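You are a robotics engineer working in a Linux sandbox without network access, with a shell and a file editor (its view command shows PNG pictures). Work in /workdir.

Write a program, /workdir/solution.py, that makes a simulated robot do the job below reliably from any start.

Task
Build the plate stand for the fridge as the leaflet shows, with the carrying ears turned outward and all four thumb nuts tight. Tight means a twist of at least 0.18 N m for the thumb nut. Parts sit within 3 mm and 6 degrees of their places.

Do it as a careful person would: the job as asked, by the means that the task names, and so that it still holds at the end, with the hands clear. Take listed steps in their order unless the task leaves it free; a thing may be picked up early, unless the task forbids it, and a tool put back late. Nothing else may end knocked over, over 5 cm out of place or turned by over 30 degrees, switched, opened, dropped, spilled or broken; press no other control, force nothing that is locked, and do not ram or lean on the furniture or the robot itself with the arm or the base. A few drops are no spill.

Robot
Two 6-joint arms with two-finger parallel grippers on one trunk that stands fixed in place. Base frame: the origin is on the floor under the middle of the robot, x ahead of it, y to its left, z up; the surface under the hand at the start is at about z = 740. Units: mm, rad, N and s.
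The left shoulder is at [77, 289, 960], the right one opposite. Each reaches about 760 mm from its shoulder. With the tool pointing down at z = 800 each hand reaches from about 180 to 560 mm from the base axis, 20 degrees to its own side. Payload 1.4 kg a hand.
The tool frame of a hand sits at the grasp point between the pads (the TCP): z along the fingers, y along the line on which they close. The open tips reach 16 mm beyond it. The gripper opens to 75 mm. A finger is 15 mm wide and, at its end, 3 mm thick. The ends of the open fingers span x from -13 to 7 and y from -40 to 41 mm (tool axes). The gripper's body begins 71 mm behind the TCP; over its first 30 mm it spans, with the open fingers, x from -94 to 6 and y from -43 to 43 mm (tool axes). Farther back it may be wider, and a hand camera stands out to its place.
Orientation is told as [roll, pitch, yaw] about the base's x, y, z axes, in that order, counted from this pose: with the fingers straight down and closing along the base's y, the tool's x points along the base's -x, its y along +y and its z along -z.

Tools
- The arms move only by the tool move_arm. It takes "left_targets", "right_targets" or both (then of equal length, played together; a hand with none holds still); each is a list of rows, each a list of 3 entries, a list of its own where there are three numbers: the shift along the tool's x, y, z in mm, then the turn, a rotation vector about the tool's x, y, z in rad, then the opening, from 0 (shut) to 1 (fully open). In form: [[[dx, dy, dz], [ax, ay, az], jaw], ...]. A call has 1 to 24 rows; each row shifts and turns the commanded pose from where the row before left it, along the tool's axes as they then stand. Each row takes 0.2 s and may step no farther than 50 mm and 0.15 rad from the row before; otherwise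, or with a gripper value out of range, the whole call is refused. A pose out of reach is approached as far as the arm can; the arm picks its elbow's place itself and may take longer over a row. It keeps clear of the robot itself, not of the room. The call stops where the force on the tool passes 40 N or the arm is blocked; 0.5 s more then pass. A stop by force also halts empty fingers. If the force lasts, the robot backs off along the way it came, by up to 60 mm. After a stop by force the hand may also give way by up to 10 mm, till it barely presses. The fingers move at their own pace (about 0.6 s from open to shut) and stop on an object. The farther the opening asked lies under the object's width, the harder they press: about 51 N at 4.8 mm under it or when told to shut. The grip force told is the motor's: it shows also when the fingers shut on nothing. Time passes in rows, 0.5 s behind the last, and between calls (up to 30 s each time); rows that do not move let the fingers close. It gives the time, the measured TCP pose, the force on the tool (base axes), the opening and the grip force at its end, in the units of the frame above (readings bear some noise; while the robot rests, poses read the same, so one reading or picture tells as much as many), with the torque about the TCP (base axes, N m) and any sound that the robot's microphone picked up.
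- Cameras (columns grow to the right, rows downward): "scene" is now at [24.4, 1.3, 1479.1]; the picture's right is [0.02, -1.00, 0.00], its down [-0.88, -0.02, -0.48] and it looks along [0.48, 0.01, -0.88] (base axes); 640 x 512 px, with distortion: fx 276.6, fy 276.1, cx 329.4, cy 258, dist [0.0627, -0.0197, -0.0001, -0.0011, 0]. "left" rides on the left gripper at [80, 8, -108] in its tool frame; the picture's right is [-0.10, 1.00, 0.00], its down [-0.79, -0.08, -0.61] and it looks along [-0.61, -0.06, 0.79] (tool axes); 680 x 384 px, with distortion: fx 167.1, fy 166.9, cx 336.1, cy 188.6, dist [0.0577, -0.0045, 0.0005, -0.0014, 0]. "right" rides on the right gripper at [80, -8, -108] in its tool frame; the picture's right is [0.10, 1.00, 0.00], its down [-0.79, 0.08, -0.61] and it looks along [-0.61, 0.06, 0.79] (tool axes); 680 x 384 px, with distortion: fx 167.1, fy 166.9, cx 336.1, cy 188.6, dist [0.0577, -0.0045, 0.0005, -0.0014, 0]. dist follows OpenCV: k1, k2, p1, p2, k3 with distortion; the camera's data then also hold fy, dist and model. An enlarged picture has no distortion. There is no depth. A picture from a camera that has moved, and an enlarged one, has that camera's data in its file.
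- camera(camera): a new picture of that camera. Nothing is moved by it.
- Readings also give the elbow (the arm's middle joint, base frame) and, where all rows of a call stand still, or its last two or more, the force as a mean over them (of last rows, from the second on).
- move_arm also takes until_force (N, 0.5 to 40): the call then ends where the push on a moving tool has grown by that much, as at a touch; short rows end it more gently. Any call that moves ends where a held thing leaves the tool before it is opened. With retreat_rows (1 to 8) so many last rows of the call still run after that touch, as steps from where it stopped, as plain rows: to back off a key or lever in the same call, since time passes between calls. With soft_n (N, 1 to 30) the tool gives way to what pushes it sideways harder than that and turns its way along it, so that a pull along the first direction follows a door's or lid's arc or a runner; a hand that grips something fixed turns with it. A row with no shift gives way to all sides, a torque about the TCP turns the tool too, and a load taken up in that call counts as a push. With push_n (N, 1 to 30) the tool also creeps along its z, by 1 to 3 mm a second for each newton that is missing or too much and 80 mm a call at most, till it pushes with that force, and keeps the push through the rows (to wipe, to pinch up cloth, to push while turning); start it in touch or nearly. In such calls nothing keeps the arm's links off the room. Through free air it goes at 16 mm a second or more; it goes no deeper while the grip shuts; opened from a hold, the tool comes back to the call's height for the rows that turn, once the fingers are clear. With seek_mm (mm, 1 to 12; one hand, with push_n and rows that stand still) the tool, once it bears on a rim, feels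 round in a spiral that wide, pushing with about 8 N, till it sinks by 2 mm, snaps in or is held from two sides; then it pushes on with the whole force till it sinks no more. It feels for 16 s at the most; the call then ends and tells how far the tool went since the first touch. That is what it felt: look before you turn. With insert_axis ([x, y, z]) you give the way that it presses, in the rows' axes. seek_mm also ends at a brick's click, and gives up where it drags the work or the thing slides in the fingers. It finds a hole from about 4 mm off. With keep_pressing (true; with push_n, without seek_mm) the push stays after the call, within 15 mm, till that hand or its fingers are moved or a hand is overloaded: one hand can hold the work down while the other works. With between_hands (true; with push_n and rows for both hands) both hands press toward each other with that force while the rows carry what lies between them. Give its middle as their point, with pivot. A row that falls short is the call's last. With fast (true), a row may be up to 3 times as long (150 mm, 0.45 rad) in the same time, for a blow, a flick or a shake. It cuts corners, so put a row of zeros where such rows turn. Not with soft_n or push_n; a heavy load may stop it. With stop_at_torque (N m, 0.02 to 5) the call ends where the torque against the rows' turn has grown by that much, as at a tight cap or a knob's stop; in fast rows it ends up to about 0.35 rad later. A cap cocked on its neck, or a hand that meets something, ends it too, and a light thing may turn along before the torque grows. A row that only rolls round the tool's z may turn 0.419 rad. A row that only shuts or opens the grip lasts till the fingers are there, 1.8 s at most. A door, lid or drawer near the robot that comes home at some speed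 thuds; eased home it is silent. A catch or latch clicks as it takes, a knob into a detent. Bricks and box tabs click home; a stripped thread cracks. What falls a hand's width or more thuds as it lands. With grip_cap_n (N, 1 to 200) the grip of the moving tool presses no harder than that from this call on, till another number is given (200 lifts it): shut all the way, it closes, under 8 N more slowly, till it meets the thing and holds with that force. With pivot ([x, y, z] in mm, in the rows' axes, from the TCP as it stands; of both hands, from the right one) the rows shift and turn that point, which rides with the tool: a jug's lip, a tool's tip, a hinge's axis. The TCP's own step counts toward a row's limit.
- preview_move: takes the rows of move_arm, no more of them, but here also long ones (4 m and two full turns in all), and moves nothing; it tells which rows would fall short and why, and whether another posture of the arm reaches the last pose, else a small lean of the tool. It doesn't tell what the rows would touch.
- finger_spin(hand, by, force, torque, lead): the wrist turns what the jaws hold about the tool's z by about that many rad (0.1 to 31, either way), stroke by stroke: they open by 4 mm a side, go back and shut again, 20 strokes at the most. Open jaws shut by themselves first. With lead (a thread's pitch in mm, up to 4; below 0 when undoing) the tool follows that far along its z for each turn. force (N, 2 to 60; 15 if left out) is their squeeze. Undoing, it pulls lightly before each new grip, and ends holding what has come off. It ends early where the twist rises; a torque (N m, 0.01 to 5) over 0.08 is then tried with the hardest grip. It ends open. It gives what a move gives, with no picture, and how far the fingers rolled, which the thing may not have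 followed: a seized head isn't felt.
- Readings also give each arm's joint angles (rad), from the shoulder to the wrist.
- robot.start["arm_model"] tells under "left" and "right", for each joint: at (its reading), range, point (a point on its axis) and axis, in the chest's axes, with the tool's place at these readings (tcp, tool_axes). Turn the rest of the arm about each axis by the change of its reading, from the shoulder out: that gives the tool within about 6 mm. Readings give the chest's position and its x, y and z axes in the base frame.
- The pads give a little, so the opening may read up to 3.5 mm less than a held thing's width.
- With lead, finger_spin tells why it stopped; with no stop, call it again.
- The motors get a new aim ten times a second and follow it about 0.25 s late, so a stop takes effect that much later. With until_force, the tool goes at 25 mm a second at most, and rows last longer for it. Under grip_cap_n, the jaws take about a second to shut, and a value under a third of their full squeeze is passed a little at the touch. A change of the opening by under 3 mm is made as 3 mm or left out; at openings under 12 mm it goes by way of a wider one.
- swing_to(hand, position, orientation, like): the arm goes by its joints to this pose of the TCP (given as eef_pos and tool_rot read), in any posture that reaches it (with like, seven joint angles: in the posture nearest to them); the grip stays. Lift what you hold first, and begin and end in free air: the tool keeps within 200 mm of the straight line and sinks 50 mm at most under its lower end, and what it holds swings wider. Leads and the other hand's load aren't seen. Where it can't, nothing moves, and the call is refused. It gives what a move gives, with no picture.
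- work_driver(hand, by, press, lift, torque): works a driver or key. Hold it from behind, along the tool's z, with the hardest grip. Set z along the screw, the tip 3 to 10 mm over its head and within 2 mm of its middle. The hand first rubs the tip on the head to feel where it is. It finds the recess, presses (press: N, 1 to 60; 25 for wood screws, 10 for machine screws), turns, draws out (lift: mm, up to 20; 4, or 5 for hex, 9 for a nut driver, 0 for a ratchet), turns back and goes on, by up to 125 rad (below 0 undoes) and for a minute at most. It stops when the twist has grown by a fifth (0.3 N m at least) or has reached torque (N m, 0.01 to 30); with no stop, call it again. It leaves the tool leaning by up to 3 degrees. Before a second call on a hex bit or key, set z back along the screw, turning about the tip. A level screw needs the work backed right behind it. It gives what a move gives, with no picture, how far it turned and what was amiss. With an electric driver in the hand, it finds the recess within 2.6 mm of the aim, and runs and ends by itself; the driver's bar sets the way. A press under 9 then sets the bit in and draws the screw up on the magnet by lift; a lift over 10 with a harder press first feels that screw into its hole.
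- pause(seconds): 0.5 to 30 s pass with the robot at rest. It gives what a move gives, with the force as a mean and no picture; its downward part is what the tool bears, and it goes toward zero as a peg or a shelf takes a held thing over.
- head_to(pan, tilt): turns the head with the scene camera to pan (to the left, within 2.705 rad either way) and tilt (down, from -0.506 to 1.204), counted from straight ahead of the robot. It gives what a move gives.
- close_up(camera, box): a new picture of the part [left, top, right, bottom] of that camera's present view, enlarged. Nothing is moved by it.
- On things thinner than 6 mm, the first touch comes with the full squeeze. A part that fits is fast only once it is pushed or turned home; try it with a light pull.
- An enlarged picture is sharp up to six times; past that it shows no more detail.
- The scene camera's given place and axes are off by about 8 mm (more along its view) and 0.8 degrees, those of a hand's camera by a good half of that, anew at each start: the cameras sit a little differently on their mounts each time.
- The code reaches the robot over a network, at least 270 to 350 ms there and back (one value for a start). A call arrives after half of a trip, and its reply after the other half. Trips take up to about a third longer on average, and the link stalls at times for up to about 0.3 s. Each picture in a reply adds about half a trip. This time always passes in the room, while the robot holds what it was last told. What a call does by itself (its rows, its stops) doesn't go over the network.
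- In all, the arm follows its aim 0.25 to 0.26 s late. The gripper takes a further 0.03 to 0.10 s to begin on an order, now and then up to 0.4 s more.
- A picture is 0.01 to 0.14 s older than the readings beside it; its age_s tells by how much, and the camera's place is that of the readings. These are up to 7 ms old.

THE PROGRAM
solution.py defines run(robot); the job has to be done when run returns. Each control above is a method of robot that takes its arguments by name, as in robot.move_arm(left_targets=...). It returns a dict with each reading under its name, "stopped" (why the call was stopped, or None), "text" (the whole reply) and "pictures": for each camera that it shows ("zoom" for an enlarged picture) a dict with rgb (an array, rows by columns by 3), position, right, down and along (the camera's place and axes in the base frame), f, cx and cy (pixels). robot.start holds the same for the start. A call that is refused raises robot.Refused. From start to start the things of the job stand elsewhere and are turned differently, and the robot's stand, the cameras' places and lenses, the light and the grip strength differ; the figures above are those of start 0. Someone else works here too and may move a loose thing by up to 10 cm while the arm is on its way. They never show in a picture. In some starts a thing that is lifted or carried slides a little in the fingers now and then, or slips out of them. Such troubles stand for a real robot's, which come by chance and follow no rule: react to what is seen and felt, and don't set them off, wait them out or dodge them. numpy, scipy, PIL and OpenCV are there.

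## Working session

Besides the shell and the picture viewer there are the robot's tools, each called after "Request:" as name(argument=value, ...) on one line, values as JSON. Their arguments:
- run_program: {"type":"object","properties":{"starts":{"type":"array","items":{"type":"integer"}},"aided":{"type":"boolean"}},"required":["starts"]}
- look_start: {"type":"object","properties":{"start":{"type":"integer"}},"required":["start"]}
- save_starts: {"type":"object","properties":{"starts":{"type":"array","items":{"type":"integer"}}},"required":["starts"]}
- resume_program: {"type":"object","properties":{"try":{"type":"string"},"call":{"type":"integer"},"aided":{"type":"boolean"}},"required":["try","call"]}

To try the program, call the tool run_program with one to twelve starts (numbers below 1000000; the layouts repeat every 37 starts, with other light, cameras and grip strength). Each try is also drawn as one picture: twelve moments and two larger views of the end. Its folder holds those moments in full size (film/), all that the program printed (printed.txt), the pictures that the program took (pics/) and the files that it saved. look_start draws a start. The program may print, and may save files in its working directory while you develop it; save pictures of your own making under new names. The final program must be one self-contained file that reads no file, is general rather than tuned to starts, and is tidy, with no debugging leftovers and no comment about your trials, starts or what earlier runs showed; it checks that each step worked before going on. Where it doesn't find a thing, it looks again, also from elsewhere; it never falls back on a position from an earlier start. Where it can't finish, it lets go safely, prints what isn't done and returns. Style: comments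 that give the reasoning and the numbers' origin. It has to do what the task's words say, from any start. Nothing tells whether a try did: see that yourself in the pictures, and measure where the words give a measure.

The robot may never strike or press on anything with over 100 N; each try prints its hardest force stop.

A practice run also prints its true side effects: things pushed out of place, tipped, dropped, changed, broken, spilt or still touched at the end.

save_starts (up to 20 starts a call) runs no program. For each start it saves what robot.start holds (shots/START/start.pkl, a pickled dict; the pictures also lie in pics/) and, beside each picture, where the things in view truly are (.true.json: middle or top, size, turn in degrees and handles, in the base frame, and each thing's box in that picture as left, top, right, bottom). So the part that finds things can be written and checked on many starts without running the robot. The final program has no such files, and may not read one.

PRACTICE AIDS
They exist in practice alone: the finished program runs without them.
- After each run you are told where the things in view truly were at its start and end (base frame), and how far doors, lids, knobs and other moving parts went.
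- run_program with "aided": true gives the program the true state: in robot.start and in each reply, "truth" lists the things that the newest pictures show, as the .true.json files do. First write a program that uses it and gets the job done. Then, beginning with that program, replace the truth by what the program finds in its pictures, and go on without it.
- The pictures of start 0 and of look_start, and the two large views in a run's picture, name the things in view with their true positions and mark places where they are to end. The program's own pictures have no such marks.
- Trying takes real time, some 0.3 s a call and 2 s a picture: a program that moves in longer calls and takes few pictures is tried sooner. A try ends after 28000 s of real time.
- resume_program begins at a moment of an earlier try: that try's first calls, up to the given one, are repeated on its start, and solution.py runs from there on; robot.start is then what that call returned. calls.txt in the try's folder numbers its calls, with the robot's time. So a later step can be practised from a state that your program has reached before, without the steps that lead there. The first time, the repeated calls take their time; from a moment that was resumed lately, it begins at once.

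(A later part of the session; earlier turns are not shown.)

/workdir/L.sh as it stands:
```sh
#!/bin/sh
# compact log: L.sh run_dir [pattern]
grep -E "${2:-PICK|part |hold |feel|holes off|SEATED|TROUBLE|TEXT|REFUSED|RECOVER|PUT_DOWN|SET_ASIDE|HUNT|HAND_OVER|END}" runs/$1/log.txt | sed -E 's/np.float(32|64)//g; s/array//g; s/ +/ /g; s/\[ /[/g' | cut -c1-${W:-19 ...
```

```bash
cd /workdir; ./L.sh 013_start3 "PICK|hold |feel|holes off|SEATED|TROUBLE|TEXT|REFUSED|RECOVER|PUT_DOWN|SET_ASIDE|HUNT|END" | cut -c1-150
```

```text
[49 t118] PICK right ring [301.8 -348.01 754.81]
[56 t138] hold right 7.3 good 0.74 n 390 vs grip [2.11 -0.8 0.34 -0.11 0.31 0.01] err [-5.36 1.58 -1.83] tilt 1 dyaw -0.9
[59 t147] hold right 7.3 good 0.61 n 390 vs grip [2.26 -0.58 0.95 0.27 0.12 0.01] err [-2.73 3.3 -0.9 ] tilt 1 dyaw -0.8
[60 t147] holes off [0.62 1.72] z [213.38] tilt 1.0 BIAS [1.41 -0.67 -0.62] truetilt 1
[62 t153] holes off [-1.17 3.61] z [26.96] tilt 0.2 BIAS [0.5 -0.46 -1.03] truetilt 0
[63 t158] feel 1.2 off [-0.44 -0.39 1.1 ] F [1. 2.5 -1.6]
[65 t160] hold right 7.3 good 0.69 n 391 vs grip [2.09 -0.6 1.07 0.19 -0.05 0.01] err [-2.2 3.5 -1.21] tilt 1 dyaw -1.0
[66 t160] holes off [0.88 -0.93] z [17.72] tilt 0.4 BIAS [0.95 -0.71 -1.28] truetilt 1
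[71 t167] SEATED ring good 0.74 n 425 [0.29 0.25 -0.61 -0.11 -0.09 0.04] err [-2.51 2.82 0. ] tilt 0 dyaw -0.9
[71 t167] PICK right short sleeve [559.77 -185.07 768.95]
[78 t185] hold right 16.4 good 0.96 n 210 vs grip [0.56 -0.51 -0.26 0.08 0.46 0.05] err [-2.61 -1.72 1.59] tilt 1 dyaw -34.9
[80 t190] hold right 16.4 good 0.96 n 210 vs grip [0.46 -0.5 -0.08 0.04 0.46 0.03] err [-2.76 1.86 1.04] tilt 0 dyaw -34.8
[81 t190] holes off [4.03 0.14] z [213.07] tilt 0.3 BIAS [0.49 1.07 0.17] truetilt 0
[83 t193] holes off [1.01 0.15] z [199.2] tilt 0.2 BIAS [0.39 1.2 0.25] truetilt 0
[84 t198] feel 1.2 off [-1.45 0.27 0.46] F [0.1 0.8 -0.2]
[86 t200] hold right 16.4 good 0.94 n 213 vs grip [0.4 -0.48 0.12 -0.02 0.51 0.01] err [-3.25 0.44 -0.85] tilt 0 dyaw -34.9
[87 t200] holes off [-0.6 0.87] z [179.9] tilt 0.4 BIAS [-0.15 1.46 -0.09] truetilt 0
[92 t210] SEATED short sleeve good 0.97 n 161 [0.92 0.46 0.42 0.14 0.06 0.08] err [-2.68 1.68 0. ] tilt 0 dyaw -29.1
[92 t210] PICK right short sleeve [492.28 -395.71 776.95]
[101 t237] hold right 16.1 good 0.93 n 230 vs grip [-2.64 -0.44 1.23 0.37 0.75 0.14] err [-5.7 -2.03 -0.36] tilt 1 dyaw 16.6
[103 t243] hold right 16.1 good 0.88 n 231 vs grip [-2.66 -0.46 1.23 0.39 0.75 0.15] err [-0.9 2.68 1.92] tilt 1 dyaw 16.9
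[104 t243] holes off [-2.24 3.04] z [212.69] tilt 0.6 BIAS [-1.13 -2.3 1.07] truetilt 1
[106 t246] holes off [0.77 0.01] z [199.] tilt 0.5 BIAS [-0.08 -2.97 1.32] truetilt 1
[107 t252] feel 1.2 off [-0.91 1.51 5.94] F [1.9 -1.2 2.3]
[109 t254] hold right 16.1 good 0.90 n 230 vs grip [-2.66 -0.46 1.27 0.34 0.98 0.12] err [-1.25 2.79 0.14] tilt 1 dyaw 17.6
[110 t254] holes off [0.56 -0.49] z [191.29] tilt 0.9 BIAS [-0.5 -2.35 0.43] truetilt 1
[112 t257] hold right 16.1 good 0.90 n 229 vs grip [-2.7 -0.44 1.31 0.31 1.06 0.11] err [-1.25 2.86 1.26] tilt 0 dyaw 17.4
[114 t259] holes off [2.21 0.8 ] z [195.98] tilt 0.1 BIAS [0.47 -3.43 0.24] truetilt 0
[115 t264] feel 2.0 off [-0.22 0.2 -0.51] F [1. 1.8 0.5]
[117 t266] hold right 16.1 good 0.87 n 230 vs grip [-2.72 -0.47 1.25 0.29 1.13 0.1 ] err [0.23 2.6 0.47] tilt 1 dyaw 17.7
[118 t266] holes off [-1.06 -0.44] z [180.13] tilt 0.4 BIAS [0.52 -2.66 0.37] truetilt 1
[123 t276] SEATED short sleeve good 0.96 n 163 [-0.33 1.03 0.24 1.5 0.41 -0.02] err [0.55 2.14 0. ] tilt 0 dyaw 17.9
[123 t276] PICK right short sleeve [606.92 -294.41 768.88]
[131 t294] hold right 16.9 good 0.52 n 230 vs grip [-7.29 -2.25 7.92 -0.71 -2.09 -0.01] err [-11.77 2.08 5.14] tilt 1 dyaw -43.2
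[133 t300] hold right 16.9 good 0.96 n 178 vs grip [-3.1 -0.65 -0.07 -0.5 -0.17 -0.63] err [-2.22 2.27 1.39] tilt 2 dyaw -43.5
[134 t300] holes off [10.55 0.27] z [205.2] tilt 1.9 BIAS [0.94 -1.58 2.21] truetilt 2
[136 t304] holes off [-0.19 0.86] z [192.63] tilt 0.4 BIAS [0.73 -1.12 0.07] truetilt 0
[137 t309] feel 1.2 off [-1.91 1.56 -1.67] F [2.5 1.5 0.9]
[139 t311] hold right 16.9 good 0.97 n 190 vs grip [-3.1 -0.51 -0.08 -0.44 -0.28 -0.68] err [-0.23 0.77 0.36] tilt 0 dyaw -44.1
[140 t311] holes off [-0.2 -0.48] z [180.93] tilt 0.2 BIAS [-0.13 -1.02 -0.83] truetilt 0
[145 t320] SEATED short sleeve good 0.91 n 186 [0.47 0.04 -0.33 -0.24 -0.35 0.01] err [-0.06 1.22 0. ] tilt 0 dyaw -44.2
[145 t320] PICK right short sleeve [615.37 -385.84 769. ]
[153 t339] hold right 15.9 good 0.92 n 229 vs grip [-3.25 -0.41 -0.23 0.06 0.32 -0.01] err [-2.45 -3.99 2.13] tilt 1 dyaw -20.1
[155 t344] hold right 15.9 good 0.89 n 229 vs grip [-3.37 -0.41 0.01 -0. 0.3 -0.04] err [-4.28 2.51 -2.23] tilt 1 dyaw -19.9
[156 t344] holes off [-1.63 -3.37] z [219.13] tilt 0.3 BIAS [1.26 -0.6 2.37] truetilt 1
[158 t347] holes off [-0.51 -0.34] z [196.11] tilt 0.0 BIAS [1.23 0.25 1.42] truetilt 0
[159 t352] feel 1.2 off [0.65 -2.11 -1.23] F [0.8 1.1 0.1]
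[161 t354] hold right 15.9 good 0.88 n 228 vs grip [-3.31 -0.45 -0.12 -0.07 0.25 -0.07] err [-2.27 2.25 -0.3 ] tilt 0 dyaw -19.9
[162 t354] holes off [-0.6 0.05] z [180.73] tilt 0.1 BIAS [0.9 -0.42 1. ] truetilt 0
[167 t364] SEATED short sleeve good 0.99 n 169 [0.84 -0.91 -0.42 -0.06 -0.13 -0.04] err [-2.39 1.23 0. ] tilt 0 dyaw -21.1
[171 t370] PICK left bar [407.94 267.91 761.78]
[178 t396] hold left 22.9 good 0.81 n 285 vs grip [0.94 -0.05 -1.52 0.17 0.35 0.3 ] err [0.13 1.8 -0.58] tilt 0 dyaw -0.3
[181 t406] hold left 22.9 good 0.93 n 282 vs grip [0.91 0.06 -2.18 0.49 0.67 0.23] err [-2.48 0.3 1.16] tilt 0 dyaw -1.3
[182 t406] holes off [4.39 0.46 4.39 -0.09] z [214.48 213.01] tilt 0.6 BIAS [2.5 0.12 1.29] truetilt 0
[184 t410] holes off [-1.52 0.22 -1.52 0.48] z [194.55 194.85] tilt 0.2 BIAS [1.53 -0.21 1.25] truetilt 0
[185 t415] feel 1.2 off [0.05 -2.88 9.53 0.37 -2.89 5.21] F [0.7 -0.4 3. ]
[187 t417] hold left 22.9 good 0.90 n 287 vs grip [1.05 0.13 -1.65 0.6 -0.86 -0.03] err [-1.31 2.9 1.73] tilt 0 dyaw 0.1
[188 t417] holes off [-2.71 1. -2.72 -0.43] z [193.86 194.7 ] tilt 0.7 BIAS [1.14 0.76 1.8 ] truetilt 0
[190 t421] hold left 22.9 good 0.95 n 341 vs grip [1.08 0.18 -1.72 0.77 -0.81 -0.08] err [-1.83 3.52 1.53] tilt 0 dyaw -0.3
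[192 t423] holes off [0.96 0.1 0.96 -0.41] z [196.58 197.06] tilt 0.2 BIAS [2.87 0.33 1.38] truetilt 1
[193 t428] feel 2.0 off [-1.77 0.27 -5.88 -1.6 0.28 -3.49] F [-0.1 -1.6 0. ]
[195 t430] hold left 22.9 good 0.88 n 342 vs grip [1.09 0.23 -1.66 0.83 -0.71 -0.15] err [-1.31 3.52 2.15] tilt 1 dyaw -0.7
[196 t430] holes off [-1.04 -0.34 -1.05 -0.36] z [173.29 175.43] tilt 0.6 BIAS [-0.05 0.33 -0.13] truetilt 1
[201 t438] SEATED bar good 0.92 n 299 [0.65 0.95 1.07 -0.02 -0.13 -0.11] err [-3.06 3.1 -0.5 ] tilt 0 dyaw 0.3
[201 t438] PICK left bar [352.16 269.28 760.97]
[209 t459] hold left 22.9 good 0.91 n 369 vs grip [1.36 0.01 -2.2 0.12 0.21 -0.12] err [-1.5 5.79 -1.05] tilt 0 dyaw -0.3
[212 t469] hold left 22.9 good 0.96 n 369 vs grip [1.51 0.06 -2.42 0.04 0.32 -0.03] err [-3.67 -1.57 1.39] tilt 0 dyaw -0.6
[213 t469] holes off [1.62 -3.02 1.62 -1.53] z [213.33 213.65] tilt 0.2 BIAS [-1.28 -0.89 0.97] truetilt 0
[215 t472] holes off [1.17 -1.02 1.17 -0.93] z [195.11 196.96] tilt 0.6 BIAS [-0.94 -0.55 2.55] truetilt 1
[216 t478] feel 1.2 off [2.9 1.78 -0.24 2.01 1.7 0.45] F [-1.1 0.3 -0.3]
[218 t479] hold left 22.9 good 0.87 n 370 vs grip [1.55 0.02 -2.02 0.1 -0.15 -0.11] err [-3.23 0.06 1.78] tilt 0 dyaw -1.0
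[219 t479] holes off [-0.98 0.43 -1. 1.06] z [176.31 178.96] tilt 0.6 BIAS [-1.23 -0.03 -0.84] truetilt 0
[224 t488] SEATED bar good 0.94 n 325 [0.25 0.38 1.14 -0.08 0.15 -0.28] err [-3.89 0.96 -0.5 ] tilt 0 dyaw 0.0
[224 t488] PICK right long sleeve [531.83 -357.77 786.64]
[232 t511] hold right 16.9 good 0.92 n 203 vs grip [1.03 -0.64 1.28 -0.34 -0.42 0.11] err [-1.76 -0.49 0.65] tilt 1 dyaw 0.0
[234 t517] hold right 16.9 good 0.93 n 205 vs grip [0.55 -0.57 2.03 -0.2 -0.09 0.07] err [-1.09 3.57 -0.59] tilt 1 dyaw 0.0
[235 t517] holes off [-0.41 0.5 ] z [212.2] tilt 0.5 BIAS [0.84 -1.28 -1.68] truetilt 1
[237 t520] holes off [0.77 -0.15] z [198.29] tilt 0.1 BIAS [0.37 -1.47 -1.43] truetilt 1
[238 t526] feel 1.2 off [1.49 -0.81 -1.5 ] F [-1.4 0.2 -0.7]
[240 t527] hold right 16.9 good 0.93 n 205 vs grip [0.54 -0.57 2.08 -0.01 -0.1 0.02] err [-1.79 3.46 -0.92] tilt 1 dyaw 0.4
[241 t527] holes off [1.01 -0.55] z [181.54] tilt 0.1 BIAS [0.26 -0.71 -1.46] truetilt 1
[246 t536] SEATED NOT long sleeve good 0.95 n 182 [1.54 -0.27 -2.14 0.05 0.03 -0.11] err [-2.64 1.52 0. ] tilt 0 dyaw 0.1
[249 t540] SEATED long sleeve good 0.97 n 169 [2.12 -0.26 -1.13 -0.07 -0.29 0.02] err [-2.72 1.26 0. ] tilt 0 dyaw 0.1
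[249 t540] PICK right long sleeve [533.29 -301.61 785.97]
[256 t558] hold right 16.9 good 0.94 n 210 vs grip [0.08 -0.65 -0.23 -0.29 -0.85 0.09] err [-1.14 -0.34 -0.6 ] tilt 1 dyaw 0.0
[258 t562] hold right 16.9 good 0.91 n 211 vs grip [-0.42 -0.61 0.54 -0.17 -0.5 0.05] err [-2.15 4.42 -0.48] tilt 1 dyaw 0.2
[259 t562] holes off [0.22 -0.07] z [214.41] tilt 0.4 BIAS [1.26 -1.27 -0.59] truetilt 1
[261 t566] holes off [-0.47 -0.2 ] z [198.13] tilt 0.2 BIAS [1.99 -1.21 -0.85] truetilt 1
[262 t571] feel 1.2 off [0.46 -0.56 -0.29] F [0.2 -0.3 -0.3]
[264 t573] hold right 16.9 good 0.90 n 211 vs grip [-0.5 -0.58 0.61 -0.01 -0.5 0.01] err [-2.36 4.08 -1.76] tilt 1 dyaw 0.2
[265 t573] holes off [1.05 0.01] z [179.88] tilt 0.2 BIAS [1.34 -0.86 -0.2 ] truetilt 1
[270 t582] SEATED long sleeve good 0.93 n 188 [0.87 0.35 -1.51 0.09 0.05 -0.02] err [-3.25 2.67 0. ] tilt 0 dyaw 0.1
[270 t582] PICK right long sleeve [532.72 -246.73 784.9 ]
[277 t597] hold right 16.9 good 0.96 n 200 vs grip [3.16 -0.6 0.29 -0.14 -0.02 0.04] err [-0.68 -0.92 0.56] tilt 0 dyaw 0.0
[279 t603] hold right 16.9 good 0.96 n 198 vs grip [3.55 -0.67 -0.26 -0.13 -0.16 0.04] err [-1.34 5.73 -0.06] tilt 0 dyaw 1.1
[280 t603] holes off [-0.29 0.08] z [209.12] tilt 0.6 BIAS [1.09 -2.21 -1.47] truetilt 0
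[282 t606] holes off [0.34 0.36] z [195.62] tilt 0.5 BIAS [1.8 -1.98 -2.02] truetilt 0
[283 t611] feel 1.2 off [-1. 0.8 -0.64] F [3.1 2.6 0.5]
[285 t613] hold right 16.9 good 0.93 n 197 vs grip [3.63 -0.67 -0.35 -0.06 -0.19 0.02] err [-0.08 5.08 -0.52] tilt 1 dyaw 0.9
[286 t613] holes off [0.54 0.39] z [181.37] tilt 0.2 BIAS [1.91 -2.19 -1.38] truetilt 1
[291 t622] SEATED long sleeve good 0.96 n 179 [1.48 0.2 -1.38 0.15 -0.16 0.01] err [-0.84 3.23 0. ] tilt 0 dyaw 0.7
[291 t622] PICK right long sleeve [532.33 -410.71 787.29]
[298 t637] hold right 16.9 good 0.97 n 184 vs grip [2.16 -0.58 0.38 0.29 0.09 -0.15] err [-3.06 -0.85 0.78] tilt 1 dyaw -0.4
[300 t643] hold right 16.9 good 1.00 n 184 vs grip [2. -0.58 0.54 0.19 0.31 -0.1 ] err [-0.73 4.38 0.25] tilt 1 dyaw -0.3
[301 t643] holes off [0.28 -1.73] z [214.81] tilt 0.7 BIAS [1.26 -1.98 -0.98] truetilt 1
[303 t646] holes off [-1.8 2. ] z [196.44] tilt 0.4 BIAS [1. -3.21 -1.23] truetilt 0
[304 t652] feel 1.2 off [-1.26 1.76 -0.76] F [1.2 0.1 0. ]
[306 t653] hold right 16.9 good 0.99 n 184 vs grip [2.03 -0.56 0.5 0.12 0.27 -0.06] err [0.55 3.5 -1.28] tilt 1 dyaw -0.3
[307 t653] holes off [0.43 -0.3 ] z [180.57] tilt 0.2 BIAS [1.44 -2.29 -1.44] truetilt 1
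[312 t662] SEATED NOT long sleeve good 0.94 n 173 [2.2 0.09 -1.68 -0.14 -0.26 0.05] err [-0.79 3.02 0. ] tilt 0 dyaw 0.0
[315 t667] SEATED long sleeve good 0.90 n 157 [-0.81 1.45 -1.31 0.15 -0. 0.05] err [-0.68 3.37 0. ] tilt 0 dyaw 0.0
[319 t674] PICK left bar [520.24 269.65 754.73]
[326 t714] hold left 22.9 good 0.88 n 234 vs grip [1.51 -0.09 -0.4 0.03 0.33 0.18] err [-1.1 0.96 0.69] tilt 1 dyaw -0.0
[329 t725] hold left 22.9 good 0.89 n 238 vs grip [2.05 0.02 -1.53 0.11 0.51 0.12] err [-3.15 2.9 0.14] tilt 1 dyaw -1.0
[330 t725] holes off [-1.4 -1.02 -1.37 -0.89] z [207.36 211.27] tilt 1.0 BIAS [-1.22 0.3 0.83] truetilt 1
[331 t725] END cpu 140 140 pics
```

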